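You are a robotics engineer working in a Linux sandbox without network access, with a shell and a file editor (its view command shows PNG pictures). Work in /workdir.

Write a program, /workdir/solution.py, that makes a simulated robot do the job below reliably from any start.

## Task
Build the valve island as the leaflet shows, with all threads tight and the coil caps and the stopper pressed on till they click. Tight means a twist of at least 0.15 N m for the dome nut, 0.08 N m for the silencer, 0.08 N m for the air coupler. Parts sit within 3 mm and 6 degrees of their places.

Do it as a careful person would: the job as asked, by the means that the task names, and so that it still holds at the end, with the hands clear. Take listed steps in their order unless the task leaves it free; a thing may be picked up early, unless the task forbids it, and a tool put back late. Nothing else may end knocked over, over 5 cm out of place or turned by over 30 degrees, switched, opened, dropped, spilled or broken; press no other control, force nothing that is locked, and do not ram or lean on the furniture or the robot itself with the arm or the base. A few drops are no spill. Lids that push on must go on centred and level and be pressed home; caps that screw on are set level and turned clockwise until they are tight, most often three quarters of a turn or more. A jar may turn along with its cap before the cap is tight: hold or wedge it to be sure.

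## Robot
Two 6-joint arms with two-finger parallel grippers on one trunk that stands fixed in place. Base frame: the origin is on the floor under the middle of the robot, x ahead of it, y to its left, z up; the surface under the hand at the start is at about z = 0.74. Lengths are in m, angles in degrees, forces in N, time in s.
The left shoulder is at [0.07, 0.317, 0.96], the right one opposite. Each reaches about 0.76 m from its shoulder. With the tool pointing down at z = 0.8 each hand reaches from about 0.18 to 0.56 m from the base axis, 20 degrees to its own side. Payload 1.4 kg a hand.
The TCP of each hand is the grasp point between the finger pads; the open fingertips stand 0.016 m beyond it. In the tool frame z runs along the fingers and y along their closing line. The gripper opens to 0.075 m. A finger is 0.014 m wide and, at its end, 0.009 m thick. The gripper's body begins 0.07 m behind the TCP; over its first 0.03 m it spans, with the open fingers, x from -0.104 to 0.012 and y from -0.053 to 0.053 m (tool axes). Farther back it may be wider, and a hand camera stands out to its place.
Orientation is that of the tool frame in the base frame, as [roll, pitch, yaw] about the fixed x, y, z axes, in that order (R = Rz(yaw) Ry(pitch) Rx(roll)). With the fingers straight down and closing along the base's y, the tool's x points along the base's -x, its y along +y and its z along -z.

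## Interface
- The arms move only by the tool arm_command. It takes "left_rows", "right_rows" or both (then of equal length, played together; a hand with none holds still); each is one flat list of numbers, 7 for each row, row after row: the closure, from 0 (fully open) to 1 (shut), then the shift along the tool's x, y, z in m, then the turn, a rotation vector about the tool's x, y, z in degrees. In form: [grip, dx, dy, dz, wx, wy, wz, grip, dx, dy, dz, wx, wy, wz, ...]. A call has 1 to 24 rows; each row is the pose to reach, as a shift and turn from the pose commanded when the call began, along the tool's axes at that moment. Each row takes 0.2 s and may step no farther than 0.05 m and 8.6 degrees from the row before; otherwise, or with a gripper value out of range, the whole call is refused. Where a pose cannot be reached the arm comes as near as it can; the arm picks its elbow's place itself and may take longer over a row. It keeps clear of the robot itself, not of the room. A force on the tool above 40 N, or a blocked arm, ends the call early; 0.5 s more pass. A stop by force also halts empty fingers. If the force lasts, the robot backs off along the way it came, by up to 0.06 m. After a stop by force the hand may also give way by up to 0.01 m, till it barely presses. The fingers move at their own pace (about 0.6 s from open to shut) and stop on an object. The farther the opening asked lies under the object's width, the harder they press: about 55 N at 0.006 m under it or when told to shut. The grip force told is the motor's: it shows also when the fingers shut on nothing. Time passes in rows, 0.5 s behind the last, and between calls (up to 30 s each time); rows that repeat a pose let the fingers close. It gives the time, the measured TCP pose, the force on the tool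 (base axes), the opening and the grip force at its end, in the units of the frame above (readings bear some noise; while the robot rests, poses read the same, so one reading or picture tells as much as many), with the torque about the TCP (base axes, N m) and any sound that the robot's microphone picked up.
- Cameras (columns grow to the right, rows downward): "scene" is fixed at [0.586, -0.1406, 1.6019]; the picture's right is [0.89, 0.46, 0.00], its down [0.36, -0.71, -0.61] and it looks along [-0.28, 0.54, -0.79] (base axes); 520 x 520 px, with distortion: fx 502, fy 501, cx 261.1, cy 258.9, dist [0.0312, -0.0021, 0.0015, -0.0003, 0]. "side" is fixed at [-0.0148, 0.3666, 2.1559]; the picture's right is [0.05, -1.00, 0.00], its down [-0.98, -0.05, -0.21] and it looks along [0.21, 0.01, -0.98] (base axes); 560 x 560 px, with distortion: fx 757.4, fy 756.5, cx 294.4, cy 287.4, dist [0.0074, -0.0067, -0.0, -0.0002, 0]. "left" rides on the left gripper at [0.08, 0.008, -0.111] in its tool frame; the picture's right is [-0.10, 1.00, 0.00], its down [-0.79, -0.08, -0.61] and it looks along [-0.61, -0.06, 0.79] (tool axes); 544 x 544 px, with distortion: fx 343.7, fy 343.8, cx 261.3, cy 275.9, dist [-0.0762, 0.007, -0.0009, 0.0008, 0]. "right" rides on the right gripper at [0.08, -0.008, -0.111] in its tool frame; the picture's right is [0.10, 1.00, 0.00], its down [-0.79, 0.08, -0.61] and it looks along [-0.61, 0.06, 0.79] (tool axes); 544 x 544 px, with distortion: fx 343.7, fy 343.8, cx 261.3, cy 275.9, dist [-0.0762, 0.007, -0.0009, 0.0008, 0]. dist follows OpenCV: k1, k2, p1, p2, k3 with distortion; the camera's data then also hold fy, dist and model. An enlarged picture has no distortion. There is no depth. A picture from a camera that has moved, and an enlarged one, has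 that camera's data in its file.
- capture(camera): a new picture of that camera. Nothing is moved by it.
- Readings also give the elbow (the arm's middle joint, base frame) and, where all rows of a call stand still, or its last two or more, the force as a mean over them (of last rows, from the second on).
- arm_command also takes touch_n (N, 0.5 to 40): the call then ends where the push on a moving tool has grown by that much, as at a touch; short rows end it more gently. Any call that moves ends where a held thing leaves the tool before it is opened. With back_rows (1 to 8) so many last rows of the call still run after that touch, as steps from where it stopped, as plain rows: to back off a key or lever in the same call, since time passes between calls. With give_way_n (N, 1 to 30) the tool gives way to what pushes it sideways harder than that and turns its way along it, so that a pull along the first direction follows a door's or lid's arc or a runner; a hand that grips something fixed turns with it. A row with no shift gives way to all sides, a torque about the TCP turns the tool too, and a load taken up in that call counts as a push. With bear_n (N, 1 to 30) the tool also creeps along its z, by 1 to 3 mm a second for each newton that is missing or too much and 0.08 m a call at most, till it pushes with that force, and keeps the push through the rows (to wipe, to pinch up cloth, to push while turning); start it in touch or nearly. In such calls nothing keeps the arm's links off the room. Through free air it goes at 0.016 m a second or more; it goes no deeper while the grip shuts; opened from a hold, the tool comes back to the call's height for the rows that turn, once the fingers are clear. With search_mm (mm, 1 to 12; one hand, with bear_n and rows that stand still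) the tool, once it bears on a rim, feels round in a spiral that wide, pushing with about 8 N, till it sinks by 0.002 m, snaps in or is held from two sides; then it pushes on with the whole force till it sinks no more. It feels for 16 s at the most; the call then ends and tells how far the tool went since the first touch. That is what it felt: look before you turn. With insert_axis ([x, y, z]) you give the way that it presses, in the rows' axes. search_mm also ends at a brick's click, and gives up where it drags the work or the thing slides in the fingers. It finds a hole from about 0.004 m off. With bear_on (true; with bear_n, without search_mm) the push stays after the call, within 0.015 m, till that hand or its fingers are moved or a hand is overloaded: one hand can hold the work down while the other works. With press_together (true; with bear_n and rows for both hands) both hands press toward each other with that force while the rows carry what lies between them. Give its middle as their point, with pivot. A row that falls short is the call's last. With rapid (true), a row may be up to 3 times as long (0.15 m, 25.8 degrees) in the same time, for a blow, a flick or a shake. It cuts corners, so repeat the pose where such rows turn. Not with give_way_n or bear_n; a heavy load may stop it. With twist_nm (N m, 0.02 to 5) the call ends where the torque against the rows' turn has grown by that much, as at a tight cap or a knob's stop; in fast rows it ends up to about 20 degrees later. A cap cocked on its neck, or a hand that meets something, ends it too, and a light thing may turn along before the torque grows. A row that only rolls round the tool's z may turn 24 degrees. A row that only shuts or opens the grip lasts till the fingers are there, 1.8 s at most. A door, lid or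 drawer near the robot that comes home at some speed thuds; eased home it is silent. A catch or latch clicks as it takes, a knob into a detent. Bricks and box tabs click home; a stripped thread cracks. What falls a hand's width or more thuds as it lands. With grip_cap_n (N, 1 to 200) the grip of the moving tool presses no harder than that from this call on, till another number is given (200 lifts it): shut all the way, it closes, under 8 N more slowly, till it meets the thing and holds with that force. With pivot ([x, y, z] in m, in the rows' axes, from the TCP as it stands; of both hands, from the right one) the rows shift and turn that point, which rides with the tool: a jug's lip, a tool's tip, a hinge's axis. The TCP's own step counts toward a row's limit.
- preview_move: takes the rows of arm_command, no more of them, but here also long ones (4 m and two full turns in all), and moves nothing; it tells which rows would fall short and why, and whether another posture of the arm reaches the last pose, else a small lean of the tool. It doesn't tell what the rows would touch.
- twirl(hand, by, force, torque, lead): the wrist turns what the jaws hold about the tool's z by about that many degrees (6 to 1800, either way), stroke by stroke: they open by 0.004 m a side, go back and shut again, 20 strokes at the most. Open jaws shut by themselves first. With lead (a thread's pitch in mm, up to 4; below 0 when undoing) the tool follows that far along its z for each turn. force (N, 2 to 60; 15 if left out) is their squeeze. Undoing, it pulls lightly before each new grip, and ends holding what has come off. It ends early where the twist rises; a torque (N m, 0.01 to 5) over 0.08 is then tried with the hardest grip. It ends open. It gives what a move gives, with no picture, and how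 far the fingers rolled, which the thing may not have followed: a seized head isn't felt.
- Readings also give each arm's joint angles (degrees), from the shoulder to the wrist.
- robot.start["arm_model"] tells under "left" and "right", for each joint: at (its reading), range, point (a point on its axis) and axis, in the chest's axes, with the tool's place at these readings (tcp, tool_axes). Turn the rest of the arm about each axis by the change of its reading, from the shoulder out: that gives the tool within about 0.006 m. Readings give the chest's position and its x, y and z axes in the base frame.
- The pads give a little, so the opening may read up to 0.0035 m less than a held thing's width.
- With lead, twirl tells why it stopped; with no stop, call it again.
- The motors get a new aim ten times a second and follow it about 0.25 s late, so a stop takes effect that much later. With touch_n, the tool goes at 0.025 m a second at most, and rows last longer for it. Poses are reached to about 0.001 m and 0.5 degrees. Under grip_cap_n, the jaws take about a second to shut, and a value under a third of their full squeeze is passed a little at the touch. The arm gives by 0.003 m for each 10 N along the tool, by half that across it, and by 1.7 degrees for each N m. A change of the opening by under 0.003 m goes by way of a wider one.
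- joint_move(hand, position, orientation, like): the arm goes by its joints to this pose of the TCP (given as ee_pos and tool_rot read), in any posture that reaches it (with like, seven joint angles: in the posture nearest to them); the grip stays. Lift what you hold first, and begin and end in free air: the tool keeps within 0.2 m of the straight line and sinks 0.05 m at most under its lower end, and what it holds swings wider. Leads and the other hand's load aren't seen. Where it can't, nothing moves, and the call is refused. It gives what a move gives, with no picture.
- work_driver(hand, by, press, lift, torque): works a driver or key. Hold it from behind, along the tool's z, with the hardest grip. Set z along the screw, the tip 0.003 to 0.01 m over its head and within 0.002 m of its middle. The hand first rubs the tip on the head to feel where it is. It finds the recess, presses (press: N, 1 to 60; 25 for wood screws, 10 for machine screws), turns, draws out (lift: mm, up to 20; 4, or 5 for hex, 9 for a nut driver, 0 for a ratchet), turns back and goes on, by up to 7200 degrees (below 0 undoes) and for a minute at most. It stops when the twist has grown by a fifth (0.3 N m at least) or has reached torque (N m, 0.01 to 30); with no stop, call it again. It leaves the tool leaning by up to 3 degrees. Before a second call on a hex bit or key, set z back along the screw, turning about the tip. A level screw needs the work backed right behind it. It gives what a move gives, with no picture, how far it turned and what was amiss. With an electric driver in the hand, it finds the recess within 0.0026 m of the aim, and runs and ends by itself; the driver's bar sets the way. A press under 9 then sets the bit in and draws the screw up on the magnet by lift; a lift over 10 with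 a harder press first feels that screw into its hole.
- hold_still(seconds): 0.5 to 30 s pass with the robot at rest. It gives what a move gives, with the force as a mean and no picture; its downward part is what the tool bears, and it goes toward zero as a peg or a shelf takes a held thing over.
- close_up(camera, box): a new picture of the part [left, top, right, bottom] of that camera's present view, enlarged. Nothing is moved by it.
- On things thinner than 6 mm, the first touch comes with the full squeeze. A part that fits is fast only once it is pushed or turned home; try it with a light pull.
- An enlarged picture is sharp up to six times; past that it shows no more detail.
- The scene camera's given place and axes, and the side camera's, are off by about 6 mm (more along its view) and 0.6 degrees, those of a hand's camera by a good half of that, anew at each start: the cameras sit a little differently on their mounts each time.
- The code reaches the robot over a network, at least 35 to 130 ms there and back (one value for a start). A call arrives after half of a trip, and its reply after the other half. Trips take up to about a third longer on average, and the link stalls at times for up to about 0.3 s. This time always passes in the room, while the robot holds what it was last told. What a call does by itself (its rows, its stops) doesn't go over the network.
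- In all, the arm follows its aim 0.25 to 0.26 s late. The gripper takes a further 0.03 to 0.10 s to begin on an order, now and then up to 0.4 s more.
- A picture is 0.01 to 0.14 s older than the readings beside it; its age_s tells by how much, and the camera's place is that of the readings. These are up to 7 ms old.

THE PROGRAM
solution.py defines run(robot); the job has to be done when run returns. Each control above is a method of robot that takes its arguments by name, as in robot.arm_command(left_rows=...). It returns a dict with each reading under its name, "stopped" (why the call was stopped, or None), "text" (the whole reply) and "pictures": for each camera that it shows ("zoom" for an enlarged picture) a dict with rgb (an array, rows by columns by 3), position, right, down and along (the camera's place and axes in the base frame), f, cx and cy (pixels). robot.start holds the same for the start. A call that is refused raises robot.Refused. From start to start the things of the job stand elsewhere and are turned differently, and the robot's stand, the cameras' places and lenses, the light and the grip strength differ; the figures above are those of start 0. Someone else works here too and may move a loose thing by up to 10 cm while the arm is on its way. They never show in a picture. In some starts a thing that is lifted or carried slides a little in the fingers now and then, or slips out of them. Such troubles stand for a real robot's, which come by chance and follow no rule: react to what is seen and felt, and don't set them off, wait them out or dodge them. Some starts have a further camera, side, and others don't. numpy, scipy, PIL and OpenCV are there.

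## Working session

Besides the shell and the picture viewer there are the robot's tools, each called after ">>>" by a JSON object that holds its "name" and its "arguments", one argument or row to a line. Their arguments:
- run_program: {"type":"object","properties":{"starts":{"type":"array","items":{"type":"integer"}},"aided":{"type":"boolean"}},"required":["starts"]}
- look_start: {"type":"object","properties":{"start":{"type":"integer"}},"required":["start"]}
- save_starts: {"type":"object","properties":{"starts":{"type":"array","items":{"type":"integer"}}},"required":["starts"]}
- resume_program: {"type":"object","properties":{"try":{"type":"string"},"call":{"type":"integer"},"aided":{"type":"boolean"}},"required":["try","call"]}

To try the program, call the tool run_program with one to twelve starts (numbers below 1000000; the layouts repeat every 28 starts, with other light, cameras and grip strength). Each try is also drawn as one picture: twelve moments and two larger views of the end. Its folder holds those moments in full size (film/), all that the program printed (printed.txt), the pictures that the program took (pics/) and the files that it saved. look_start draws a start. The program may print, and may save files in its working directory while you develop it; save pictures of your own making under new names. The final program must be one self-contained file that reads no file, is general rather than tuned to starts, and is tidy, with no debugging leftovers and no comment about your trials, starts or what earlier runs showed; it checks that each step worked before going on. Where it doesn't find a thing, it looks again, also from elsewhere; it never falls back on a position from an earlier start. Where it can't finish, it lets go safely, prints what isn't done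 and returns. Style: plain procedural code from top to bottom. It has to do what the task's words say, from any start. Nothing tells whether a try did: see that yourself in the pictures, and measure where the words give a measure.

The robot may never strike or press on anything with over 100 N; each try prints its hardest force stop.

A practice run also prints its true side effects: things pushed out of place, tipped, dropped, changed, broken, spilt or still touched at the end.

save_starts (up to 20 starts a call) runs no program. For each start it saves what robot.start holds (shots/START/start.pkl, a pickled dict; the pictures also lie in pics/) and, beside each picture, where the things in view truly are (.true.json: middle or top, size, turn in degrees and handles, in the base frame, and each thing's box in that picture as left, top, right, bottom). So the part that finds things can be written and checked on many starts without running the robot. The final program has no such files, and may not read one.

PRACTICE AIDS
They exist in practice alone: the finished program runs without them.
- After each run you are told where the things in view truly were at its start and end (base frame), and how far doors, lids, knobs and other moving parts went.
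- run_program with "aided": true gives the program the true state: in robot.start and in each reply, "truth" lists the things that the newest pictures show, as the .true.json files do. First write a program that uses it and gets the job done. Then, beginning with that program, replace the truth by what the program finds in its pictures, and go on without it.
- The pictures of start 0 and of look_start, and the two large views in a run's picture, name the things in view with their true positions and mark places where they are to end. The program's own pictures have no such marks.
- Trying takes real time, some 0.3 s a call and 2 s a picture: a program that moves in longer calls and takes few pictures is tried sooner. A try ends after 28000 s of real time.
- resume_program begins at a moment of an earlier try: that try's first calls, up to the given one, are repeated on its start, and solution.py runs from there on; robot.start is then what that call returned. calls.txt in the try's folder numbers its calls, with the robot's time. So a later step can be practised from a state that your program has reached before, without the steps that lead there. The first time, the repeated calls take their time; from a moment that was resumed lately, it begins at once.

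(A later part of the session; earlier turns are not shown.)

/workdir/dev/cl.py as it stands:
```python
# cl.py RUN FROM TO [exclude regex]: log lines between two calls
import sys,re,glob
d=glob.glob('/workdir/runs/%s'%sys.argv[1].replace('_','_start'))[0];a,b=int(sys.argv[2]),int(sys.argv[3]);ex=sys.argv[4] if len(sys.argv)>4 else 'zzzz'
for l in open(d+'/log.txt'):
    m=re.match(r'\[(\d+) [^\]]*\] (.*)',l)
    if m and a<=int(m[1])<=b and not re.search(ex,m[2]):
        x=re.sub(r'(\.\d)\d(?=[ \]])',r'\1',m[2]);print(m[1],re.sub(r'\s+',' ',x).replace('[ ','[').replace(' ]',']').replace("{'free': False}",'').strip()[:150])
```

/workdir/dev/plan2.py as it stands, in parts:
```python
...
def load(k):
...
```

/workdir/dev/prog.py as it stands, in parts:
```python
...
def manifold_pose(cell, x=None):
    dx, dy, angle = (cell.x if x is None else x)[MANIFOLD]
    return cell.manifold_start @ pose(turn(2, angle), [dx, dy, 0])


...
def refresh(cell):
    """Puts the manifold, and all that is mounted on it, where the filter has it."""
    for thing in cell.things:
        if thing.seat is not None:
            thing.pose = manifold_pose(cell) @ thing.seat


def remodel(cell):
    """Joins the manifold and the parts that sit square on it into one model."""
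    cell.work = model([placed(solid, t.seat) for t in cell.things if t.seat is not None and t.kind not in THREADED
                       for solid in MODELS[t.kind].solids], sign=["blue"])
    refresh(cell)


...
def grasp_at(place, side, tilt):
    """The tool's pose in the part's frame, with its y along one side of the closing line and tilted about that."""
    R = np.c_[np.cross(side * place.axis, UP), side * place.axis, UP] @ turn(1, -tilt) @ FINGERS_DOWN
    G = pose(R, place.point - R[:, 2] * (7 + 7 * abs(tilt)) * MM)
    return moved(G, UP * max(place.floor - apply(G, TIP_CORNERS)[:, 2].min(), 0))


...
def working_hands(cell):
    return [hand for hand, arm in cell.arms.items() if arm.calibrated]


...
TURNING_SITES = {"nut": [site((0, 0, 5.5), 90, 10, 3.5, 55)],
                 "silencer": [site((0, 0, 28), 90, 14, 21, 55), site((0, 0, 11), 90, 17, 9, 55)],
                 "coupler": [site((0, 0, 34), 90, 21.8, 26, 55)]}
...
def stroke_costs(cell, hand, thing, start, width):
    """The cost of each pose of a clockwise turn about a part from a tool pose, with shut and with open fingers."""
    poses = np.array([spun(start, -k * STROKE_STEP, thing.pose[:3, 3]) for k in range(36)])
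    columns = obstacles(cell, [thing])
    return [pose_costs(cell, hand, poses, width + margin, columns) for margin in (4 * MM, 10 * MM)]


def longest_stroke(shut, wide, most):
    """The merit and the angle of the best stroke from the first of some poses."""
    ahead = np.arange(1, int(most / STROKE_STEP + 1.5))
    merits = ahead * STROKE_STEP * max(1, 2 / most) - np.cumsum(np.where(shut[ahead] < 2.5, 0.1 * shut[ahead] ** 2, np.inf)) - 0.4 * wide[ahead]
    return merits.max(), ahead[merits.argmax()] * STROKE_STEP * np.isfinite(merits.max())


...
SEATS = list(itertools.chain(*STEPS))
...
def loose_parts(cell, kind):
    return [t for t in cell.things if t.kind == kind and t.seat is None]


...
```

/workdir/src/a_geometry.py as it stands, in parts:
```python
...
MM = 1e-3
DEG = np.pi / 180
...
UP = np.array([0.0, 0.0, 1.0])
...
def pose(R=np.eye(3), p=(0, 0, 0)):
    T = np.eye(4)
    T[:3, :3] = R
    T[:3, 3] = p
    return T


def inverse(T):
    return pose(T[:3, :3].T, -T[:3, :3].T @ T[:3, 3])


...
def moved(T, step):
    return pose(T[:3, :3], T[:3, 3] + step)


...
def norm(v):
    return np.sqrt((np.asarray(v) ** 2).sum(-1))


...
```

```bash
cd /workdir; grep -h -E "turned.*twist 0.1[0-2]" runs/03[02]*/log.txt runs/029*/log.txt | awk '{w=$NF; k=(w<14.5&&w>11)?"body":(w>14.5&&w<18?"flats":(w>18?"coupler":"nut")); n[k" "$9]++} END{for(i in n)print i,n[i]}'; python dev/cl.py 032_73 1040 1600 'drive|measure|shut|STOCK|stroke|STOP' | cut -c1-140 | head -120
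```

```text
flats False 13
coupler True 13
flats True 30
1041 CHECK cap [-0.3 0.2 1.9] [-0.0 -0.3 0.] manifold [-2.3 2.8 -0.9]
1041 WORK cap [46. 25.]
1052 HEARD snap
1057 CHECK cap [-0.0 0.7 0.3] [-0.1 0.1 -1.2] manifold [-2.8 2.2 -1.0]
1057 DONE cap
1057 WORK silencer [118. -22.]
1057 plan silencer left cost 6.2 w 17 tilt 25 silencer [628. 274. -0.] up [0. 0. 1.]
1068 seat off [-1.6 0.4 25.3] [2.9 0.9 1.1] F [0.8 -1.4 0.9] M [0.0 0. 0.0] w 16.1
1070 seat off [1.0 0.3 18.1] [1.2 0.1 0.5] F [-0.4 0.2 0.8] M [-0.0 0.0 0.0] w 16.1
1072 seat off [0.2 0.0 5.1] [0.0 -0.1 -0.1] F [-2.2 0.9 4.] M [-0.0 0.0 0.0] w 16.1
1075 seat off [-0.3 0.2 20.5] [1.2 -0.0 0.6] F [-1.3 0.5 0.4] M [0.0 0.0 0.0] w 16.1
1077 seat off [0.0 0.1 5.2] [-0.1 -0.1 -0.2] F [-1.6 0.5 3.2] M [0.0 -0.0 0.0] w 16.1
1080 seat off [2.9 0.3 18.7] [1.2 -0.0 0.4] F [-0.3 -0.8 0.5] M [0.0 0. 0.0] w 16.1
1082 seat off [0.0 0.1 5.1] [-0.2 -0.1 -0.1] F [-0.9 0.1 2.7] M [0.0 0.0 0.0] w 16.1
1085 seat off [0.7 0.2 17.4] [1.1 -0.0 0.5] F [-0.3 0. 0.7] M [0. -0.0 0.0] w 16.1
1087 seat off [0.5 0.3 4.9] [-0.1 -0.2 -0.1] F [-1.4 1.2 4.1] M [-0.0 -0.0 0.0] w 16.1
1087 ENTERED silencer tries 4 off [0.1 0.1 5.1] [-0.2 -0.0 -0.2] F [-1.4 1.2 4.1] M [-0.0 -0.0 0.0] w 16.1
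1088 turned 30 total 30 twist 0.2 False off [-0.0 -1.4 1.5] [-0.3 0.0] F [-2.8 1.5 0.9] M [-0.0 -0.0 0.0] w 16.1
1089 PULL rose 0.5 F [0.5 -0.4 -7.8]
1096 turned 10 total 40 twist 0.1 False off [-0.4 -0.2 -0.4] [-0.0 0.2] F [-3.5 1.1 3.3] M [-0.0 -0.1 0.0] w 13.3
1103 turned 40 total 80 twist 0.1 False off [-0.4 -2.3 -1.0] [-0.4 0.1] F [-3.3 0.8 3.] M [-0.0 -0.0 0.0] w 13.2
1110 turned 10 total 90 twist 0.1 False off [-0.3 -0.4 -0.5] [-0.0 -0.0] F [-3.3 1.7 2.7] M [-0.0 -0.0 0.0] w 13.0
1117 turned 10 total 101 twist 0.1 False off [-0.4 -0.4 -0.5] [-0.1 0.3] F [-3.3 1.8 2.7] M [-0.0 -0.1 0.0] w 12.1
1124 turned 10 total 110 twist 0.1 False off [-0.7 0.2 -1.0] [0.0 0.3] F [-3.3 2.4 2.7] M [-0.0 -0.0 0.0] w 13.3
1131 turned 10 total 120 twist 0.1 False off [-0.2 -0.8 -0.] [-0.2 0.1] F [-3.3 2. 1.7] M [-0.0 -0.0 0.0] w 12.1
1138 turned 10 total 131 twist 0.1 False off [0.0 0.0 -0.3] [0.1 0.] F [-3.5 2.5 1.7] M [-0.0 -0.1 0.0] w 13.5
1145 turned 10 total 141 twist 0.1 False off [-0.4 -0.8 -0.8] [-0.1 0.2] F [-2.5 1.8 3.1] M [-0.0 -0.0 0.0] w 12.2
1152 turned 10 total 151 twist 0.1 False off [-1.3 0.7 -1.6] [0.0 0.1] F [-2.7 1. 2.7] M [-0.0 -0.0 0.0] w 13.3
1159 turned 30 total 180 twist 0.1 False off [-0.0 -1.5 -0.4] [-0.1 -0.0] F [-3.6 1.5 1.8] M [0. 0.0 0.0] w 13.7
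1166 turned 10 total 190 twist 0.1 False off [-0.6 -0.6 -0.8] [-0.1 0.2] F [-2.1 1.3 2.9] M [-0.0 -0.0 0.0] w 12.6
1173 turned 10 total 200 twist 0.1 False off [-0.9 -0.8 -0.8] [-0.1 0.1] F [-2.8 2.1 3.4] M [-0.0 -0.1 0.0] w 13.3
1180 turned 30 total 230 twist 0.1 False off [-0.0 -1.7 -1.5] [-0.2 -0.1] F [-2.8 1.8 2.5] M [0. -0.0 0.0] w 12.5
1187 turned 10 total 241 twist 0.1 False off [-0.9 -0.4 -0.9] [-0.0 0.2] F [-2.5 1.3 2.2] M [-0.0 -0.1 0.0] w 13.2
1194 turned 10 total 251 twist 0.1 False off [-0.2 -0.7 -1.2] [-0.1 0.2] F [-3. 2.4 3.2] M [-0.0 -0.0 0.] w 12.9
1201 turned 10 total 261 twist 0.1 False off [-0.3 -0.0 -0.4] [0.0 0.2] F [-3.9 2. 1.8] M [-0.0 -0.1 0.0] w 12.6
1208 turned 10 total 270 twist 0.1 False off [-1.1 0.3 -1.3] [-0.2 0.2] F [-2.9 1.8 2.6] M [-0.0 -0.0 0.0] w 12.9
1216 turned 10 total 280 twist 0.1 False off [0.1 0.1 -0.1] [0. 0.0] F [-2.1 1.4 3.3] M [0.0 0.0 0.0] w 12.6
1223 turned 10 total 291 twist 0.1 False off [-0.4 -0.0 -0.4] [0.0 0.2] F [-3.3 2.2 3.8] M [-0.0 -0.0 0.0] w 12.9
1230 turned 10 total 301 twist 0.1 False off [0.3 -0.3 -0.3] [-0.0 0.1] F [-2.3 1.7 2.4] M [0. -0.0 0.0] w 11.9
1237 turned 10 total 311 twist 0.1 False off [-0.1 0.0 -0.3] [0.0 0.1] F [-2.7 1.9 2.5] M [-0.1 -0.0 0.] w 13.1
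1244 turned 10 total 321 twist 0.1 False off [0.0 -0.5 -0.5] [-0.0 -0.1] F [-3.1 1.5 2.5] M [0.0 -0.0 0.0] w 12.4
1251 turned 10 total 331 twist 0.1 False off [-0.4 -0.3 -0.6] [-0.0 0.0] F [-3.9 1.2 3.] M [-0.0 -0.0 0.0] w 13.3
1258 turned 10 total 341 twist 0.1 False off [-0.3 -0.1 -0.4] [-0.0 0.2] F [-3.9 2.3 2.7] M [-0.1 -0.0 0.0] w 13.4
1265 turned 10 total 350 twist 0.1 False off [-0.6 0.5 -1.] [0.1 0.3] F [-2. 1.9 2.7] M [-0.0 -0.0 0.0] w 12.8
1272 turned 10 total 360 twist 0.1 False off [-0.4 -0.1 -0.7] [0.0 0.0] F [-2.6 1.5 2.2] M [-0.0 -0.0 0.] w 13.2
1280 turned 10 total 370 twist 0.1 False off [0.0 0.6 -0.1] [-0.0 -0.0] F [-3.2 1.1 2.9] M [-0.0 0.0 0.0] w 12.6
1287 turned 10 total 380 twist 0.1 False off [0.5 -0.5 0.2] [-0.0 0.0] F [-3.2 2.4 2.2] M [-0.1 -0.1 0.0] w 13.0
1294 turned 10 total 390 twist 0.1 False off [-0.1 -0.2 -0.6] [-0.3 0.1] F [-3.1 1.5 1.9] M [-0.0 -0.0 0.0] w 12.1
1301 turned 20 total 410 twist 0.1 False off [-0.9 -1.4 -1.0] [-0.2 0.1] F [-3.4 0.9 2.7] M [0.0 -0.0 0.0] w 13.1
1308 turned 20 total 430 twist 0.1 False off [-0.2 0.1 -0.7] [-0.1 0.2] F [-3. 1.2 2.9] M [-0.0 -0.1 0.0] w 13.3
1315 turned 10 total 440 twist 0.1 False off [0.1 -0.7 -0.0] [0.0 -0.2] F [-2.8 1.9 3.] M [0.0 -0.0 0.0] w 12.4
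1322 turned 10 total 450 twist 0.1 False off [-0.8 -0.1 -1.2] [0.0 0.1] F [-2.8 1.9 2.5] M [-0.0 -0.0 0.0] w 13.4
1329 turned 10 total 460 twist 0.1 False off [-0.7 -0.4 -1.4] [-0.3 0.0] F [-2.2 2.3 2.4] M [-0.0 -0.0 0.0] w 12.4
1336 turned 10 total 470 twist 0.1 False off [0.1 -0.7 -0.1] [-0.1 -0.0] F [-3.4 2. 3.3] M [-0.1 -0.0 0.0] w 13.2
1343 turned 20 total 490 twist 0.1 False off [-0.0 -0.9 -0.6] [-0.3 0.1] F [-2.5 2. 2.4] M [-0.0 -0.0 0.0] w 12.7
1350 turned 10 total 500 twist 0.1 False off [0.1 -0.7 -0.3] [-0.1 0.1] F [-2.6 1.7 2.5] M [-0.1 -0.0 0.0] w 12.6
1357 turned 20 total 520 twist 0.1 False off [0.2 -0.9 -0.4] [-0.2 -0.0] F [-3.8 1.8 3.3] M [-0.0 -0.2 0.0] w 13.4
1364 turned 10 total 530 twist 0.1 False off [0.3 -0.7 0.1] [-0.1 -0.1] F [-3.2 0.7 1.7] M [0. -0.0 0.0] w 12.4
1371 turned 10 total 540 twist 0.1 False off [0.3 -0.2 -0.0] [-0.0 0.0] F [-2.8 2.3 2.3] M [-0.0 -0.0 0.0] w 13.3
1378 turned 10 total 550 twist 0.1 False off [-0.3 -0.5 -0.2] [-0.0 0.0] F [-3.3 2. 1.5] M [-0.0 -0.1 0.0] w 12.8
1386 turned 10 total 560 twist 0.1 False off [-0.8 -0.2 -0.3] [-0.2 -0.0] F [-2.7 0.9 3.2] M [-0.0 -0.0 0.0] w 13.1
1393 turned 10 total 570 twist 0.1 False off [-0.2 -0.5 -0.4] [0.1 0.2] F [-3.4 1.4 2.8] M [-0.0 -0.0 0.0] w 12.4
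1400 turned 10 total 580 twist 0.1 False off [-0.0 -0.3 0.0] [-0.0 0.1] F [-3.2 1.7 2.9] M [-0.0 -0.0 0.0] w 13.7
1407 turned 10 total 590 twist 0.1 False off [-0.9 -0.0 -0.9] [-0.0 0.2] F [-3.1 2.3 2.9] M [-0.0 -0.0 -0.0] w 13.0
1414 turned 10 total 600 twist 0.1 False off [-0.2 -0.2 -0.1] [-0.0 -0.0] F [-2.7 2.1 3.5] M [-0.0 -0.0 0.0] w 13.3
1421 turned 10 total 610 twist 0.1 False off [0.0 -0.3 -0.2] [-0.0 0.0] F [-3.1 1.7 3.4] M [-0.0 -0.0 0.0] w 12.6
1428 turned 10 total 620 twist 0.1 False off [-0.4 -0.5 -0.8] [-0.0 0.1] F [-2.7 2.4 3.4] M [0. -0.0 0.0] w 12.8
1435 turned 10 total 630 twist 0.1 False off [-0.0 -1.0 -0.1] [-0.2 0.0] F [-3.3 1.8 3.4] M [-0.0 -0.0 0.0] w 13.1
1442 turned 10 total 641 twist 0.1 False off [-0.1 -0.2 -0.3] [-0.0 0.1] F [-3.8 1.5 3.] M [-0.0 -0.2 0.0] w 12.6
1444 MISHAP RuntimeError('the silencer does not come tight') in ['screw_in']
1444 RECOVER
1456 WORK silencer [118. -22.]
1462 turned 30 total 671 twist 0.1 False off [-0.2 -1.0 -0.2] [-0.1 0.0] F [-2.8 -2.3 2.3] M [0.0 -0.0 0.0] w 12.2
1469 turned 30 total 701 twist 0.1 False off [-0.1 -1.7 -1.2] [-0.3 0.0] F [-2.3 -2.6 2.7] M [0.0 0.0 0.0] w 13.2
1476 turned 30 total 731 twist 0.1 False off [0.3 -1.3 0.2] [-0.4 -0.1] F [-2.6 -1.4 2.7] M [0.0 -0.1 0.0] w 12.0
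1483 turned 30 total 761 twist 0.1 False off [-0.2 -0.9 -0.1] [-0.0 0.0] F [-1.8 -1.7 1.6] M [-0.0 0. 0.0] w 12.5
1490 turned 30 total 791 twist 0.0 False off [-0.9 -0.4 -0.6] [-0.1 0.0] F [-1.3 -0.9 2.2] M [0.0 -0.0 0.0] w 13.1
1497 turned 30 total 821 twist 0.0 False off [0.0 -1.6 -0.7] [-0.3 -0.0] F [-2.5 -1.4 2.3] M [0.0 -0.1 0.0] w 13.1
1504 turned 30 total 851 twist 0.0 False off [-0.1 -0.9 -0.6] [-0.2 0.0] F [-3. -2.6 3.2] M [0.0 -0.1 0.0] w 12.2
1511 turned 30 total 880 twist 0.0 False off [-0.1 -0.9 0.] [-0.2 0.0] F [-2.6 -2.7 2.6] M [0.1 -0.1 0.0] w 13.0
1518 turned 30 total 910 twist 0.0 False off [0.1 -1.4 -1.0] [-0.2 -0.0] F [-2.9 -2.3 2.3] M [0.0 -0.0 0.0] w 12.9
1525 turned 30 total 940 twist 0.0 False off [-0.4 -1.4 -1.0] [-0.2 -0.0] F [-2.1 -1.5 3.6] M [0.0 -0.0 0.0] w 12.4
1532 turned 30 total 970 twist 0.0 False off [-0.1 -1.3 -0.6] [-0.3 0.0] F [-2.8 -2. 2.8] M [0.0 -0.0 0.0] w 13.0
1539 turned 30 total 1000 twist 0.0 False off [0.3 -2.2 -1.6] [-0.3 -0.1] F [-1.8 -2.3 2.6] M [0.0 -0.0 0.0] w 12.8
1546 turned 30 total 1030 twist 0.0 False off [-0.4 -1.9 -1.1] [-0.1 0.1] F [-2.4 -1.6 2.8] M [-0.0 0.0 0.0] w 12.4
1553 turned 30 total 1060 twist 0.0 False off [-0.2 -1.2 -0.6] [-0.2 -0.0] F [-2.5 -2.4 2.5] M [0.1 -0.1 0.1] w 13.2
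1560 turned 9 total 1068 twist 0.0 True off [-0.4 -0.8 -0.1] [-0.3 -0.0] F [-1.5 -1.1 1.2] M [0. 0.0 -0.1] w 12.8
1569 turned 8 total 1076 twist 0.1 True off [-0.4 -0.1 0.3] [-0.1 0.1] F [-0.6 0.5 0.2] M [-0.0 -0.0 -0.1] w 15.4
1573 CHECK silencer [-0.0 0.0 0.2] [-0.5 -0.3 -1.0] manifold [-1.4 2.0 -0.8]
1573 DONE silencer
1573 WORK silencer [118. 22.]
1573 plan silencer right cost 11.2 w 16 tilt 52 relay askew 0 silencer [670. -23. 0.] up [0. 0. 1.]
1581 release cost 7.3 [359. 304.] lean 0 up 1.0
1586 WORK silencer [118. 22.]
1586 plan silencer left cost 5.2 w 17 tilt 25 silencer [362. 307. 0.] up [0. 0. 1.]
```

```bash
cd /workdir; cat dev/util.py | head -60; cat dev/plan2.py; cat src/b_shapes.py | sed -n 60,156p; cat src/e_calibration.py | head -60
```

```text
import sys,pickle,json,time,glob,os;sys.path.insert(0,'/workdir/dev')
import build;build.build()
from prog import *
import prog
from sheet import sheet
np.set_printoptions(precision=2,suppress=True,linewidth=170)
KIND={'valve manifold':'manifold','valve gasket':'gasket','air valve':'valve','solenoid coil':'coil','clamp bar':'bar','coil cap':'cap','dome nut':'nut','silencer':'silencer','air coupler':'coupler'}
def tthing(t):
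    k=KIND[t['name']];m=MODELS[k];R=turn(2,t['yaw']*DEG);p=np.array(t['centre'])-R@m.middle;p[2]=t['foot_top_z'][0];return Record(kind=k,pose=pose(R,p),tilt=t['tilt'],centre=np.array(t['centre']),seat=None)
def truth(k):
    out={}
    for f in glob.glob(f'/workdir/shots/{k%28}/pics/*.true.json'):
        for t in json.load(open(f))['things']:
            if t['name'] in KIND:out[tuple(t['centre'])]=tthing(t)
    return sorted(out.values(),key=lambda t:t.kind!='manifold')
def overlay(v,things,k=1,text=True):
    im=cv2.resize(v.rgb[:,:,::-1],None,fx=k,fy=k,interpolation=cv2.INTER_CUBIC);u=Record(**vars(v));u.f=v.f*k;u.c=(v.c+.5)*k-.5
    for t in things:
        c=paint(np.zeros(im.shape[:2],np.uint8),u,MODELS[t.kind],t.pose);e=(cv2.dilate(c,np.ones((2,2)))!=cv2.erode(c,np.ones((2,2))));im[e]=(255,0,255)
        if text and e.any():
            p=pixels_of(u,middle_of(t));r=getattr(t,'rating',None);cv2.putText(im,t.kind+('' if r is None else ' %d/%d'%(r.fit*100,r.spill*100)),(int(p[0])+8,int(p[1])-8),0,.5,(0,255,255),1,cv2.LINE_AA)
    return im
def show_edges(v,e,k=1):
    im=cv2.resize(v.rgb[:,:,::-1],None,fx=k,fy=k,interpolation=cv2.INTER_CUBIC)
    for p in e.pixels: cv2.circle(im,tuple(int(round(((x+.5)*k-.5)*16)) for x in p),10,(0,0,255),-1,cv2.LINE_AA,4)
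    return im
sys.modules['prog']=prog
def unpack(u):
    v=Record(**vars(u));v.rgb=cv2.imdecode(u.rgb,1);v.hidden=cv2.imdecode(u.hidden,0);return v
def mload(run,n):
    d=pickle.load(open(f'/workdir/runs/{run}/m/{n:03d}.pkl','rb'));d['view']=unpack(d['view']);return Record(**d)
def fit_image(v,fit,k=1):
    im=cv2.resize(v.rgb[:,:,::-1],None,fx=k,fy=k,interpolation=cv2.INTER_CUBIC)
    if fit is not None:
        for p in project(v,apply(fit.pose,fit.edges.points)):cv2.circle(im,tuple(int(round(((x+.5)*k-.5)*16)) for x in p),11,(255,0,255),-1,cv2.LINE_AA,4)
    return im
def pfile(f):
    p=json.load(open(f[:-3]+'json'));p['rgb']=cv2.imread(f)[:,:,::-1];return view_of(p)
def mosaic(run):
    lens=pfile(f'/workdir/runs/{run}/pics/000_scene.png');tiles=[]
    for f in sorted(glob.glob(f'/workdir/runs/{run}/pics/*.png'),key=lambda f:int(f.split('/')[-1].split('_')[0])):
        if '/000_' in f:continue
        t=pfile(f)
        if norm(t.pose[:3,3]-lens.pose[:3,3])>.01:break
        tiles.append(t)
    v=piece_together(lens,tiles);cell=Record(arms={h:Record(q=FOLDED+[SIDE[h]*PARKED,0,0,0,0,0]) for h in SIDE});hide_robot(cell,v)
    v.table=table_colour(v, table_places(pose(p=on_level(lens, lens.c, TABLE)[0]), (-0.22, 0.22), (-0.22, 0.22), 0.008));return v
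RUNS=sorted(os.path.basename(d) for d in glob.glob('/workdir/runs/01[01]_*'))
def drives(run):
    f=open(f'/workdir/runs/{run}/drives.pkl','rb');out=[]
    while 1:
        try:out.append(Record(**pickle.load(f)))
        except EOFError:return out
import re
def replies(run):
    out={}
    for blk in re.split(r'\n(?=\d+ \w+ \{)','\n'+open(f'/workdir/runs/{run}/texts.txt').read()):
        m=re.match(r'(\d+) (\w+)',blk)
        if m and m.group(2)=='arm_command':
            d={}
from util import *
def load(k):
    cell=pickle.load(open(f'/workdir/dev/inv/{k}.pkl','rb'))
    for a in cell.arms.values():a.easy_elbow=40*DEG
    fix=truth(k)[0].pose@inverse(cell.things[0].pose)
    for t in cell.things:t.pose=fix@t.pose
    set_manifold(cell,cell.things[0].pose,MM);cell.bench=fix@cell.bench
    for t in truth(k)[1:]:
        if shortfall(cell,t.kind)>0 and all(norm((middle_of(t)-middle_of(u))[:2])>.025 for u in cell.things if u.kind==t.kind):cell.things.append(t)
    cell.ground=ConvexHull(np.vstack([apply(t.pose,MODELS[t.kind].corners)[:,:2] for t in cell.things if t.kind!='leaflet'])).equations
    return cell
def desc(p):
    g=p.grasp;T=p.start@g.tool;return '%s%s%s%.0f'%(p.thing.kind,'' if p.seat is not None else '>',p.hand[0].upper(),p.cost)+('' if p.seat is not None else '(t%.0f a%.0f)'%(np.arccos(-T[2,2])/DEG,norm(unshift(inverse(g.tool)@g.squared)[3:])/DEG))
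def one(k):
    cell=load(k);s='';t0=time.time();M=cell.things[0].pose;n=0
    for st in STEPS:
        for seat in st:
            c=loose_parts(cell,seat.kind)
            if not c:
                cell.things.append(Record(kind=seat.kind,pose=M@seat.pose,seat=seat.pose));s+=' ?'+seat.kind;continue
            for i in range(4):
                p=plan_move(cell,c,seat)
                if p is None:t=c[0];s+=' %s--(%.2f,%.2f)'%(seat.kind,*t.pose[:2,3]);break
                t=p.thing
                if p.cost>(9 if p.seat is not None else 17):s+=' '+desc(p)
                if p.seat is not None:break
                cols=obstacles(cell,[t]);spots=free_spots(cell,t.kind,cols);r=plan_release(cell,p.hand,t,p.grasp.squared,p.grasp.site.width,spots,onward_costs(cell,seat,spots,cols),cols)
                t.pose=r.rest;n+=1;s+='L' if r.rest[2,2]<.9 else ''
            t.seat=seat.pose;t.pose=M@seat.pose
    return '%d %d relays %.0fs'%(k,n,time.time()-t0)+s
if __name__=='__main__':
    from multiprocessing import Pool
    for r in Pool(2).imap(one,[int(a) for a in sys.argv[1:]] or range(28)):print(r,flush=True)
            for i, s in enumerate(solids) for x, y, r, floor in s.holes
            for z in (s.z1, s.z0)[:1 + (floor <= s.z0)] if r > 0]
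    return Record(solids=solids, sign=sign, symmetry=symmetry, lying=np.array(lying, float).reshape(-1, 3),
                  corners=corners, middle=middle, radius=norm(corners - middle).max(), parting=parting, rims=rims,
                  points=np.vstack([corners] + [rim for _, rim, _ in rims]),
                  ends=np.cumsum([0] + [len(s.corners) for s in solids] + [12] * len(rims)))


PLATE = 24
STATIONS = (-46, 0, 46)
STUDS = ((-80, -12), (80, -12))
VENTS = ((118, -22), (118, 22))
AIR_IN = (-118, -22)
FITTING = (-118, 22)
ROUND = 0
THREADED = ("nut", "silencer", "coupler")

MODELS = {
    "manifold": model(
        [block(-135, 135, -42, 42, 0, PLATE, "alu",
               [(x, y, 2.5, PLATE - 1) for x in STATIONS for y in (-20, -12, -4)]
               + [(x, y, 5, PLATE - 10) for x, y in (*VENTS, AIR_IN)]),
         block(-60, 60, 25, 41, PLATE, PLATE + 2, "alu")]
        + [cone(2.45, tip, low, high, "steel", (x, y)) for x in STATIONS for y in (-30, 6)
           for tip, low, high in ((2.45, PLATE, 34.7), (1.25, 34.7, 36))]
        + [cone(*sizes, "steel", at) for at in STUDS for sizes in ((6, 6, PLATE, 56), (2.9, 2.9, 56, 69.8), (2.9, 2, 69.8, 72.2))]
        + [cone(7.7, 7.7, PLATE, 35.5, "brass", FITTING), cone(7.8, 7.8, 35.5, 37.5, "blue", FITTING, (4.25, 36))],
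        sign=["blue"]),
    "gasket": model(
        [block(-12, 12, -24, 24, 0, 3, "green",
               [(0, y, 2.95, 0) for y in (-18, 18)] + [(0, y, 2.2, 0) for y in (-8, 0, 8)])],
        sign=["green"], symmetry=2),
    "valve": model(
        [block(-11, 11, -24, 24, 0, 30, "white"), block(-11, 11, 24, 50, 0, 11.8, "blue"),
         cone(4.4, 4.4, 11.8, 46.8, "brass", (0, 37)), cone(4.4, 3.4, 46.8, 48, "brass", (0, 37))],
        sign=["blue", "brass"], lying=[(1, 0, 0), (-1, 0, 0), (0, 1, 0)]),
    "bar": model(
        [block(-89, 89, -8, 8, 0, 8, "black", [(x, 0, 3.35, 0) for x in (-80, 80)])],
        sign=["black"], symmetry=2, lying=[(0, 1, 0)]),
    "nut": model(
        [cone(7.1, 7.1, 0, 0.9, "brass"), hexagon(10, 0.9, 9, "brass"),
         cone(4.8, 3.9, 9, 11.7, "brass"), cone(3.9, 1.6, 11.7, 13, "brass")],
        sign=["brass"], symmetry=6, lying=[(0, 1, 0.25)]),
    "coil": model(
        [block(-11, 11, -12, 12, 0, 26, "black", [(0, 0, 4.9, 0)]), block(-9.4, 9.4, 12, 24, 4.5, 22.3, "amber")],
        sign=["amber"], lying=[(1, 0, 0), (0, 1, 0)]),
    "cap": model(
        [cone(9, 9, 0, 12, "orange"), cone(9, 8, 12, 13, "orange")],
        sign=["orange"], symmetry=ROUND, lying=[(0, 1, 0)]),
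    "silencer": model(
        [cone(4.4, 4.4, 0, 6, "brass"), hexagon(17, 6, 15, "brass"),
         cone(8, 6.8, 15, 36, "copper"), cone(6.8, 5, 36, 38, "copper")],
        sign=["copper"], symmetry=6, lying=[(0, 1, 0.06)]),
    "coupler": model(
        [cone(4.5, 4.5, 0, 6, "brass"), hexagon(17, 6, 15, "brass"),
         cone(8.5, 8.5, 15, 18, "steel"), cone(10.85, 10.85, 18, 41.8, "steel", bore=(4.9, 30))],
        sign=["brass"], symmetry=6, lying=[(0, 1, 0)]),
    "stopper": model(
        [cone(3.9, 3.9, 0, 11, "red"), cone(7.5, 7.5, 11, 26, "red")],
        sign=["red"], symmetry=ROUND, lying=[(0, 1, 0), (0, 0, -1)]),
    "long rest": model(
        [block(-64, 64, -20, 20, 0, 6, "wood")] + [block(x, x + 8, -20, 20, 6, 14, "wood") for x in (-64, 56)],
        sign=["wood"], symmetry=2),
    "wide rest": model(
        [block(-60, 60, -25, 25, 0, 6, "wood")] + [block(x, x + 8, -25, 25, 6, 12, "wood") for x in (-60, -4, 52)],
        sign=["wood"], symmetry=2),
    "holder": model(
        [block(-96, 96, -20, 20, 0, 16, "slate", [(x, 0, 5, 5) for x in (-76.5, -25.5, 25.5, 76.5)])],
        sign=["slate"], symmetry=2),
    "driver": model(
        [cone(6.7, 6.7, 0, 26, "steel"), cone(3.8, 3.8, 26, 127, "steel"), cone(11.5, 12.5, 127, 149, "green"),
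         cone(12.5, 16.3, 149, 175, "rubber"), cone(16.3, 16.7, 175, 211, "rubber"), cone(16.7, 11.5, 211, 229, "green")],
        sign=["rubber"], symmetry=ROUND, lying=[(0, 1, -0.055)]),
    "leaflet": model(
        [prism(rectangle(-211, 211, 0, 220), rectangle(-211, 211, 150, 152), 0, 260, "white")],
        sign=["white"]),
}


def finger(side, width):
    """One finger in the tool frame, from its tip back to the carriage."""
    sections = [(15.3, -6, 5.6, 0, 1.9), (0, -14, 6.2, 0.5, 5.8), (-12, -27, 6.6, 1, 10),
                (-28, -47, 7.2, 1.6, 15.5), (-44, -95, 8, 2.2, 21), (-54, -95, 8.5, 2.6, 24), (-72, -95, 8.5, 2.6, 24)]
    outlines = [rectangle(x0, x1, *sorted(side * (width / 2 / MM + np.array([y0, y1]))))
                for _, x0, x1, y0, y1 in sections]
    return [prism(outlines[k + 1], outlines[k], sections[k + 1][0], sections[k][0], "black")
            for k in range(len(sections) - 1)]


def gripper(width):
    """The solids of the gripper that its own camera sees; the fingertips come first."""
    near, far = finger(1, width), finger(-1, width)
    carriage = block(-2, 9, -width / 2 / MM - 24, width / 2 / MM + 24, -76, -62, "black")
    return [near[0], far[0], *near[1:], *far[1:], carriage, block(-104, 12, -54, 54, -200, -72, "black")]


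PLATFORM_TILES = [model([block(x, x + 85, y, y + 87, 793, 869, "black")]) for x in (-85, 0, 85) for y in range(-435, 435, 87)]


# ---------------------------------------------------------------- where the arms and the work truly are
#
# One Kalman filter holds the errors of both arms and their cameras, the manifold's place,
# and the pose of the one part being handled (in the base frame, or in the tool's once it is held).

OFFSET, FLEX, SLACK, MOUNT, DRIFT, JITTER = (slice(k, k + 6) for k in range(0, 36, 6))
STAND = slice(36, 39)
ARM_STATE = {"left": slice(0, 39), "right": slice(39, 78)}
MANIFOLD, PART = slice(78, 81), slice(81, 87)
DRIFT_SIZE = np.array([0.08, 0.08, 0.1, 0.15, 0.15, 0.15]) * DEG
JITTER_SIZE = 0.045 * DEG
ARM_DOUBT = np.r_[np.full(6, 2.2 * DEG), np.array([0.01, 0.1, 0.15, 0.6, 0.6, 0.01]) * DEG, np.full(6, 0.05 * DEG),
                  np.full(3, 2.5 * MM), np.full(3, 0.35 * DEG), DRIFT_SIZE, np.full(6, JITTER_SIZE), np.array([1, 1, 2.5]) * MM]
ARM_USUAL = np.r_[np.zeros(12), np.array([0.1, 0.08, 0.05, 0.05, 0.08, 0.08]) * DEG, np.zeros(21)]


def camera_mount(hand):
    """The camera's nominal pose in the tool frame."""
    side = SIDE[hand]
    R = np.array([[-0.0974 * side, -0.7869, -0.6094], [0.9952, -0.077 * side, -0.0597 * side], [0, -0.6123, 0.7906]])
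    u, _, vt = np.linalg.svd(R)
    return pose(u @ vt, [0.0804, 0.0078 * side, -0.1114])


def joint_error(x, hand, q, lean):
    """True joint angles less those read; lean tells which way each joint last turned."""
    own = x[ARM_STATE[hand]]
    return own[OFFSET] + own[FLEX] * weight_torque(q) - own[SLACK] * lean + own[DRIFT] + own[JITTER]


def tool_pose(cell, hand, x=None, q=None):
    x, arm = cell.x if x is None else x, cell.arms[hand]
    q = arm.q if q is None else q
    return moved(forward(hand, q + joint_error(x, hand, q, arm.lean)), x[ARM_STATE[hand]][STAND])


def camera_in_tool(cell, hand, x=None):
    return cell.arms[hand].mount @ shift((cell.x if x is None else x)[ARM_STATE[hand]][MOUNT])


def camera_pose(cell, hand, x=None):
    return tool_pose(cell, hand, x) @ camera_in_tool(cell, hand, x)


def manifold_pose(cell, x=None):
    dx, dy, angle = (cell.x if x is None else x)[MANIFOLD]
    return cell.manifold_start @ pose(turn(2, angle), [dx, dy, 0])


def part_pose(cell, x=None):
    x = cell.x if x is None else x
    T = cell.part_start @ shift(x[PART])
    return T if cell.holder is None else tool_pose(cell, cell.holder, x) @ T


def joints_for(cell, hand, T, lean=0.0):
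    """The joint readings at which the tool truly stands at T (one pose or many); out of reach, the elbow is past its limit."""
    T = T.copy()
```

```bash
cd /workdir; cat > dev/t.py <<'E'
from util import *
def ck(run,n):
    c=pickle.load(open(f'/workdir/runs/{run}/ck{n:02d}.pkl','rb'))['cell'];remodel(c);return c
def seated(c,n):
    seat=SEATS[n];t=loose_parts(c,seat.kind)[0];t.seat=moved(seat.pose,UP*2*MM);refresh(c);return t
if __name__=='__main__':
  for run,n in (('032_start73',15),('032_start73',17),('032_start81',15)):
    c=ck(run,n);t=seated(c,n);print(run,n,t.pose[:3,3],[ (h,a.easy_elbow/DEG) for h,a in c.arms.items()])
    print([ (u.kind,np.round((inverse(manifold_pose(c))@u.pose)[:3,3]/MM)) for u in c.things if u.seat is None and norm((u.pose-t.pose)[:3,3])<.17])
    for place in TURNING_SITES[t.kind]:
      for hand in working_hands(c):
        for tilt in (-12,0,15,28,40):
            shut,wide=stroke_costs(c,hand,t,t.pose@grasp_at(place,1,tilt*DEG),place.width)
            print(hand[0],'%2.0f %3d'%(place.width/MM,tilt),''.join('.' if x==np.inf else str(min(int(x*2),9)) for x in shut),''.join('.' if x==np.inf else str(min(int(x*2),9)) for x in wide),np.round(longest_stroke(shut,wide,4)[1]/DEG))
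E
OMP_NUM_THREADS=1 python dev/t.py; sed -n 95,170p src/a_geometry.py
```

```text
032_start73 15 [ 0.49 -0.03  0.76] [('left', 40.0), ('right', 40.0)]
[('stopper', array([13., 70., -0.])), ('coupler', array([210.,  14.,  -0.]))]
l 14 -12 ..........75........................ ..........76........................ 0.0
l 14   0 ...........9........................ ...........9........................ 0.0
l 14  15 99...............................999 99...............................999 0.0
l 14  28 1001259.....................82255931 100125......................9337.931 20.0
l 14  40 .44.........................3102.... 7447........................3216.... 10.0
r 14 -12 ..424............................... ..424............................... 0.0
r 14   0 .8537...............9............... .8537..............99............... 0.0
r 14  15 57.................99...731111233233 57.................979..962212344323 0.0
r 14  28 49..................4222210000145942 49..................422332111026.942 0.0
r 14  40 ....................410000000002.... 9...................410111000115.... 0.0
l 17 -12 ..........76........................ ..........98........................ 0.0
l 17   0 ...........9........................ ...........9........................ 0.0
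l 17  15 8999............................9998 8999.............................988 0.0
l 17  28 411569......................8327..95 311399......................944...76 20.0
l 17  40 ............................3334.... ............................4548.... 0.0
r 17 -12 .9436............................... .9436............................... 0.0
r 17   0 97548..............9................ 97548..............9................ 0.0
r 17  15 579................99....64322679644 579................96.....64429..534 0.0
r 17  28 68..................467.94112117..96 58..................448..832223...87 0.0
r 17  40 ....................521111111223.... ....................521132211448.... 0.0
032_start73 17 [0.33 0.14 0.76] [('left', 40.0), ('right', 40.0)]
[('wide rest', array([-270.,   16.,   -0.])), ('stopper', array([15., 70., -0.]))]
l 22 -12 ....93211124..........31111137....9. 9....7332335..........3222227....... 0.0
l 22   0 ....8322124...........63221126....23 8....933235...........74332279...811 0.0
l 22  15 46.67211249............74211136.7501 27..9532359............9632238..7200 0.0
l 22  28 0122222137..............7211118..600 0123432249..............9332238..600 70.0
l 22  40 000011126................5212......1 000112237................6312......1 50.0
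r 22 -12 .............5238................... 9............5238................... 0.0
r 22   0 ..............459..................9 9.............459..................9 0.0
r 22  15 .................97433343222358.999. .................9743346543359..999. 0.0
r 22  28 .................93224743000118..99. .................93224.66122138..99. 0.0
r 22  40 ..................577..710001....... ..................47...941111....... 0.0
032_start81 15 [ 0.47 -0.06  0.76] [('left', 40.0), ('right', 40.0)]
[('silencer', array([233.,  77.,  -0.]))]
l 14 -12 .......46........................... .......47........................... 0.0
l 14   0 ....................9............... ....................9............... 0.0
l 14  15 .............................999999. .............................999999. 0.0
l 14  28 1139.....................52110145932 1139.....................5211126.932 10.0
l 14  40 .45.....................92000002.... 7459....................92101115.... 10.0
r 14 -12 2...........655.................5211 2...........85..................5211 0.0
r 14   0 4............469....9...999754332111 4............7.....79....99865532211 0.0
r 14  15 7............749...44...520101223223 7............989..9329..951111354223 0.0
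r 14  28 ..............9542100113210000156969 ..............974210012331111127.969 0.0
r 14  40 ...............82100000000000012.... ...............82100000010001116.... 0.0
l 17 -12 ......957........................... ......957........................... 0.0
l 17   0 .......9............................ .......9............................ 0.0
l 17  15 9...........................99999999 9...........................999..999 0.0
l 17  28 5239.....................7222217...7 3239.....................953343....5 10.0
l 17  40 ........................93211223.... ........................94322448.... 0.0
r 17 -12 4...........78..................5322 4...........9...................5322 0.0
r 17   0 5............9.....9......9756533223 5..................9.......969853223 0.0
r 17  15 8............7.....75....63211579434 8............9.....32.....66329..534 0.0
r 17  28 ..............99.841146.84112217...9 .................731137..832343....9 0.0
r 17  40 ...............83211111121111234.... ...............83211111132211458.... 0.0
LOWEST = np.array([-125, -80, 21, -84, -84, -118]) * DEG
HIGHEST = np.array([125, 115, 170, 84, 84, 118]) * DEG
STIFFNESS = np.array([80.0, 80, 80, 10, 10, 10])
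FINGERS_DOWN = np.diag([-1.0, 1, -1])
UPPER_ARM = 0.264
FOREARM = np.array([0.245, 0, 0.06])
WRIST = 0.0741
WRIST_TO_TCP = np.array([-0.044, 0, -0.1662])
FULL_OPENING = 0.075
STRETCHED = 45 * DEG


def shoulder(hand):
    return np.array([0.06, 0.3 * SIDE[hand], 0.96])


def linkage(hand, q):
    """The TCP's pose, and each joint's axis and a point on it."""
    heading = turn(2, q[0])
    upper = heading @ turn(1, q[1])
    fore = upper @ turn(1, q[2] - np.pi / 2)
    pitch = fore @ turn(1, q[3] - np.pi / 2)
    roll = pitch @ turn(0, q[4]) @ turn(2, q[5])
    p0 = shoulder(hand)
    p1 = p0 + heading[:, 0] * 0.02
    p2 = p1 + upper[:, 2] * UPPER_ARM
    p3 = p2 + fore @ FOREARM
    p4 = p3 - pitch[:, 2] * WRIST
    axes = np.array([UP, heading[:, 1], heading[:, 1], heading[:, 1], pitch[:, 0], roll[:, 2]])
    return pose(roll @ FINGERS_DOWN, p4 + roll @ WRIST_TO_TCP), axes, np.array([p0, p1, p2, p3, p4, p4])


def forward(hand, q):
    return linkage(hand, q)[0]


def jacobian(hand, q):
    T, axes, points = linkage(hand, q)
    return np.vstack([np.cross(axes, T[:3, 3] - points).T, axes.T])


def backward(hand, T):
    """Joint angles for one TCP pose or for many; the elbow is straight where it is out of reach."""
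    R = T[..., :3, :3] @ FINGERS_DOWN
    wrist = T[..., :3, 3] - R @ WRIST_TO_TCP - shoulder(hand)
    heading = np.arctan2(wrist[..., 1], wrist[..., 0])
    c, s = np.cos(heading)[..., None], np.sin(heading)[..., None]
    ahead, across = c * R[..., 0, :] + s * R[..., 1, :], c * R[..., 1, :] - s * R[..., 0, :]
    pitch = np.arctan2(ahead[..., 2], R[..., 2, 2])
    out = np.hypot(wrist[..., 0], wrist[..., 1]) - 0.02 + WRIST * np.sin(pitch)
    up = wrist[..., 2] + WRIST * np.cos(pitch)
    fore = norm(FOREARM)
    bend = np.arccos(np.clip((out ** 2 + up ** 2 - UPPER_ARM ** 2 - fore ** 2) / (2 * UPPER_ARM * fore), -1, 1))
    lift = np.arctan2(out, up) - np.arctan2(fore * np.sin(bend), UPPER_ARM + fore * np.cos(bend))
    elbow = bend + np.arctan2(FOREARM[2], FOREARM[0])
    return np.stack([heading, lift, elbow, pitch + np.pi - lift - elbow,
                     -np.arcsin(np.clip(across[..., 2], -1, 1)), np.arctan2(across[..., 0], across[..., 1])], -1)


def bent(q, elbow):
    """Postures with the elbow at another angle, and the hand drawn in or out accordingly."""
    return q + (elbow - q[..., 2:3]) * np.array([0, -0.49, 1, -0.51, 0, 0])


def weight_torque(q):
    """Torque of the arm's own weight on each joint, for one posture or for many."""
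    lift, fore, pitch = q[..., 1], q[..., 1] + q[..., 2] - np.pi / 2, q[..., 1] + q[..., 2] + q[..., 3] - np.pi
    wrist = 0.147 * np.cos(pitch) - np.sin(pitch) * (1.02 + 0.55 * np.cos(q[..., 4]))
    elbow = wrist + 20.6 * (FOREARM[0] * np.cos(fore) + FOREARM[2] * np.sin(fore))
    return np.stack([0 * lift, elbow + 8.16 * np.sin(lift), elbow, wrist,
                     -0.55 * np.sin(q[..., 4]) * np.cos(pitch), 0 * lift], -1)


def joints_read(reply, hand):
    q, side = np.array(reply[hand + "_joint angles"]) * DEG, SIDE[hand]
    return np.array([-side * q[0], q[1], q[3], q[4], side * (q[5] - np.pi / 2), side * q[6]])
```

```bash
cd /workdir; grep -E "turned|twist_nm" runs/032_start81/log.txt | tail -22 | grep drive | sed -e 's/err.*F/F/' | cut -c1-150; python dev/cl.py 032_58 1005 1024 | cut -c1-160; python dev/cl.py 032_68 916 927 | cut -c1-160
```

```text
[994 2050/3897/447]   drive right 16 {'twist_nm': 0.065} F [ 0.3  0.  -2. ] Mz -0.18 w 12.3 z 55.7 
[1015 2093/4004/463]   drive right 16 {'twist_nm': 0.065} F [-1.8  0.2 -0.6] Mz -0.15 w 12.0 z 55.1 
[1036 2141/4137/483]   drive right 16 {'twist_nm': 0.065} F [-1.7 -0.5 -0.4] Mz -0.21 w 11.9 z 55.0 
[1057 2187/4259/503]   drive right 16 {'twist_nm': 0.065} F [-2.  -0.1 -1.2] Mz -0.15 w 12.5 z 54.3 
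[1078 2232/4353/521]   drive right 16 {'twist_nm': 0.065} F [-0.2  0.3 -1.3] Mz -0.15 w 13.3 z 54.5 
[1102 2285/4471/544]   drive right 16 {'twist_nm': 0.065} F [-1.5 -0.6  1. ] Mz -0.18 w 12.4 z 53.8 
[1123 2329/4565/561]   drive right 16 {'twist_nm': 0.065} F [-1.2  0.6 -2.2] Mz -0.19 w 11.9 z 55.4 
[1144 2371/4640/576]   drive right 16 {'twist_nm': 0.065} F [-0.5 -0.4 -2.7] Mz -0.16 w 12.7 z 54.2 
[1165 2411/4702/589]   drive right 16 {'twist_nm': 0.065} F [-1.  -0.1 -2.2] Mz -0.19 w 13.0 z 55.8 
[1186 2449/4764/600]   drive right 16 {'twist_nm': 0.065} F [-2.   0.4 -1.1] Mz -0.18 w 11.8 z 55.2 
[1207 2492/4838/615]   drive right 16 {'twist_nm': 0.065} F [-2.7  0.4 -0.4] Mz -0.16 w 11.5 z 56.3 
1006 drive left 4 err [0.1 2.2 -0.6] dq [0.3 0.0 0.2 -0.0 0.0 -0.3] F [-0.5 0. -1.] Mz 0.0 w 25.2 z 84.5 T
1006 stroke left angle 40 tilt 12 w 14 manifold [1.1 -1.3 0.4]
1007 drive left 12 err [1.6 0.0 1.6] dq [0.0 -0.3 -0.1 0.1 0.1 -0.1] F [-0.7 -0.1 0.1] Mz 0.0 w 22.7 z 83.6
1008 measure 355 work OK q 0.7 sup 144 strain 0.7 moved [-0.3 0.2 -0.1] [0.0 -0.0 -0.1]
1009 drive left 6 err [-7.0 1.5 -6.8] dq [-0.1 0.1 2.1 -2.2 -0.6 0.3] F [0.6 -0.7 1.7] Mz -0.0 w 22.7 z 51.5 T
1010 drive left 5 err [6.5 -0.7 4.2] dq [0.1 0.0 -1.6 1.3 0.7 -0.1] F [-1.3 0.7 -1.6] Mz 0.0 w 22.6 z 62.3 T
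1011 drive left 5 err [-0.5 -0.7 0.5] dq [-0.1 0.0 -0.1 0.2 -0.1 -0.0] F [1.3 0.2 0.] Mz 0.0 w 22.6 z 58.7
1012 shut silencer from 22.6 to 12.4 (14.0) site in tool [-0.9 1.0 10.3]
1013 drive left 7 {'twist_nm': 0.15} err [0.9 -0.2 -0.1] dq [0.1 0.1 -0.1 0.0 -0.1 -0.6] F [2.1 0.1 2.6] Mz 0.0 w 12.3 z 58.3
1013 turned 41 total 291 twist 0.1 False off [0.4 0.8 -0.0] [-0.2 -0.2] F [2.1 0.1 2.6] M [-0.0 0.2 0.0] w 12.3
1015 drive left 4 err [0.2 -1.2 1.9] dq [-0.2 -0.0 -0.4 0.5 0.0 -0.0] F [-0.4 -0.8 -0.1] Mz 0.0 w 27.3 z 87.7 T
1015 stroke left angle 40 tilt 12 w 14 manifold [0.3 -1.2 0.3]
1016 drive left 12 err [-7.5 3.2 -7.7] dq [-0.2 -0.0 2.4 -2.2 -0.1 0.1] F [-0.4 -0.7 0.4] Mz 0.0 w 23.5 z 74.2 T
1017 measure 356 work OK q 0.7 sup 122 strain 1.4 moved [0.4 -0.1 -0.2] [-0.0 -0.1 -0.2]
1018 drive left 6 err [5.0 -2.5 -1.1] dq [0.1 0.7 -1.0 -0.1 -0.0 -0.1] F [-1.4 0.5 0.5] Mz 0.0 w 23.5 z 56.9 T
1019 drive left 4 err [4.7 -3.3 0.4] dq [-0.0 0.3 -0.9 -0.0 -0.0 -0.1] F [1.6 -0.2 -1.] Mz -0.0 w 23.5 z 58.5
1020 drive left 5 err [0.3 0.4 5.8] dq [0.1 -1.3 -0.0 0.9 -0.0 -0.1] F [1.7 -1. -0.5] Mz 0.0 w 23.5 z 63.9 T
1021 drive left 4 err [-4.0 3.0 -3.0] dq [-0.0 0.1 0.9 -0.6 0.2 -0.1] F [-0.5 0. 1.] Mz 0.0 w 23.5 z 55.1 T
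1022 drive left 5 err [6.5 -5.0 5.1] dq [-0.0 0.1 -2.0 1.4 -0.1 0.4] F [0.4 -0.5 -1.3] Mz -0.0 w 23.5 z 63.3 T
1022 MISHAP RuntimeError('the fingers are held up on their way down') in ['screw_in', 'grip_seated', 'reach_grip']
1022 RECOVER
1023 drive left 4 err [-0.7 0.5 1.2] dq [0.0 0.0 -0.2 0.6 0.0 0.0] F [0.3 0.4 -0.7] Mz 0.0 w 23.5 z 99.5 T
1024 drive left 16 err [3.2 -0.0 -4.3] dq [-0.8 1.0 -0.0 0.3 0.3 1.0] F [-0.3 -0.1 -0.5] Mz 0.0 w 23.5 z 263.8
916 drive right 4 err [5.7 0.4 4.6] dq [0.5 0.5 -1.8 1.4 -0.0 -0.2] F [0.3 0.4 -0.5] Mz 0.0 w 30.4 z 88.6 T
916 stroke right angle 100 tilt 0 w 14 manifold [0.3 -1.8 0.4]
917 drive right 21 err [-5.5 -0.2 -5.3] dq [-0.2 -0.1 1.7 -1.6 0.0 0.1] F [0. 0.7 0.9] Mz 0.0 w 23.4 z 74.9 T
918 measure 323 work OK q 0.7 sup 178 strain 0.2 moved [-0.5 0.1 0.0] [-0.0 0.0 0.0]
919 drive right 6 err [0.2 0.2 -1.7] dq [-0.0 0.3 0.1 -0.5 0.1 0.1] F [-1.5 0.2 0.4] Mz 0.0 w 23.4 z 53.6 T
920 shut silencer from 23.4 to 13.3 (14.0) site in tool [0.2 -0.2 7.2]
921 STOP arm_command stopped in row 17 (right hand): the torque grew by the amount asked; the commanded pose is now the measured one
921 drive right 16 {'twist_nm': 0.065} err [-0.4 0.4 -0.7] dq [0.7 0.2 -0.2 0.1 -0.8 0.8] F [-0.2 0.1 0.7] Mz -0.1 w 13.3 z 52.7 T
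921 turned 99 total 1069 twist 0.0 True off [0.4 -0.4 -0.2] [-0.2 -0.7] F [-0.2 0.1 0.7] M [0.0 0.0 -0.1] w 13.3
923 drive right 4 err [2.2 -2.3 4.8] dq [-0.4 0.3 -1.7 1.7 -0. 1.4] F [-0.2 0.5 -1.7] Mz 0.0 w 30.6 z 88.7 T
923 stroke right angle 50 tilt 12 w 17 manifold [-0.1 -1.5 0.4]
924 drive right 16 err [-3.0 1.7 -4.0] dq [0.3 0.0 1.0 -1.1 -0.1 0.3] F [-0.1 -0.9 1.7] Mz 0.0 w 29.6 z 75.7 T
925 measure 324 work OK q 0.8 sup 164 strain 0.9 moved [-1.0 -1.3 0.1] [0.0 0.0 -0.3]
925 measure 325 silencer OK q 0.8 sup 81 strain 0.6 moved [0.3 -0.0 0.0] [-0.1 0.0 3.6]
926 drive right 7 err [3.3 0.3 5.1] dq [-0.2 -0.8 -0.4 0.7 0.6 -0.0] F [0.2 -2.8 8.5] Mz -0.1 w 29.5 z 49.0
926 MISHAP RuntimeError('the fingers are held up on their way down') in ['screw_in', 'grip_seated', 'reach_grip']
926 RECOVER
927 drive right 4 err [6.2 -1.7 6.9] dq [-0.0 -0.0 -1.9 1.7 0.0 -0.0] F [0. 0. -2.] Mz -0.0 w 29.8 z 90.8 T
```

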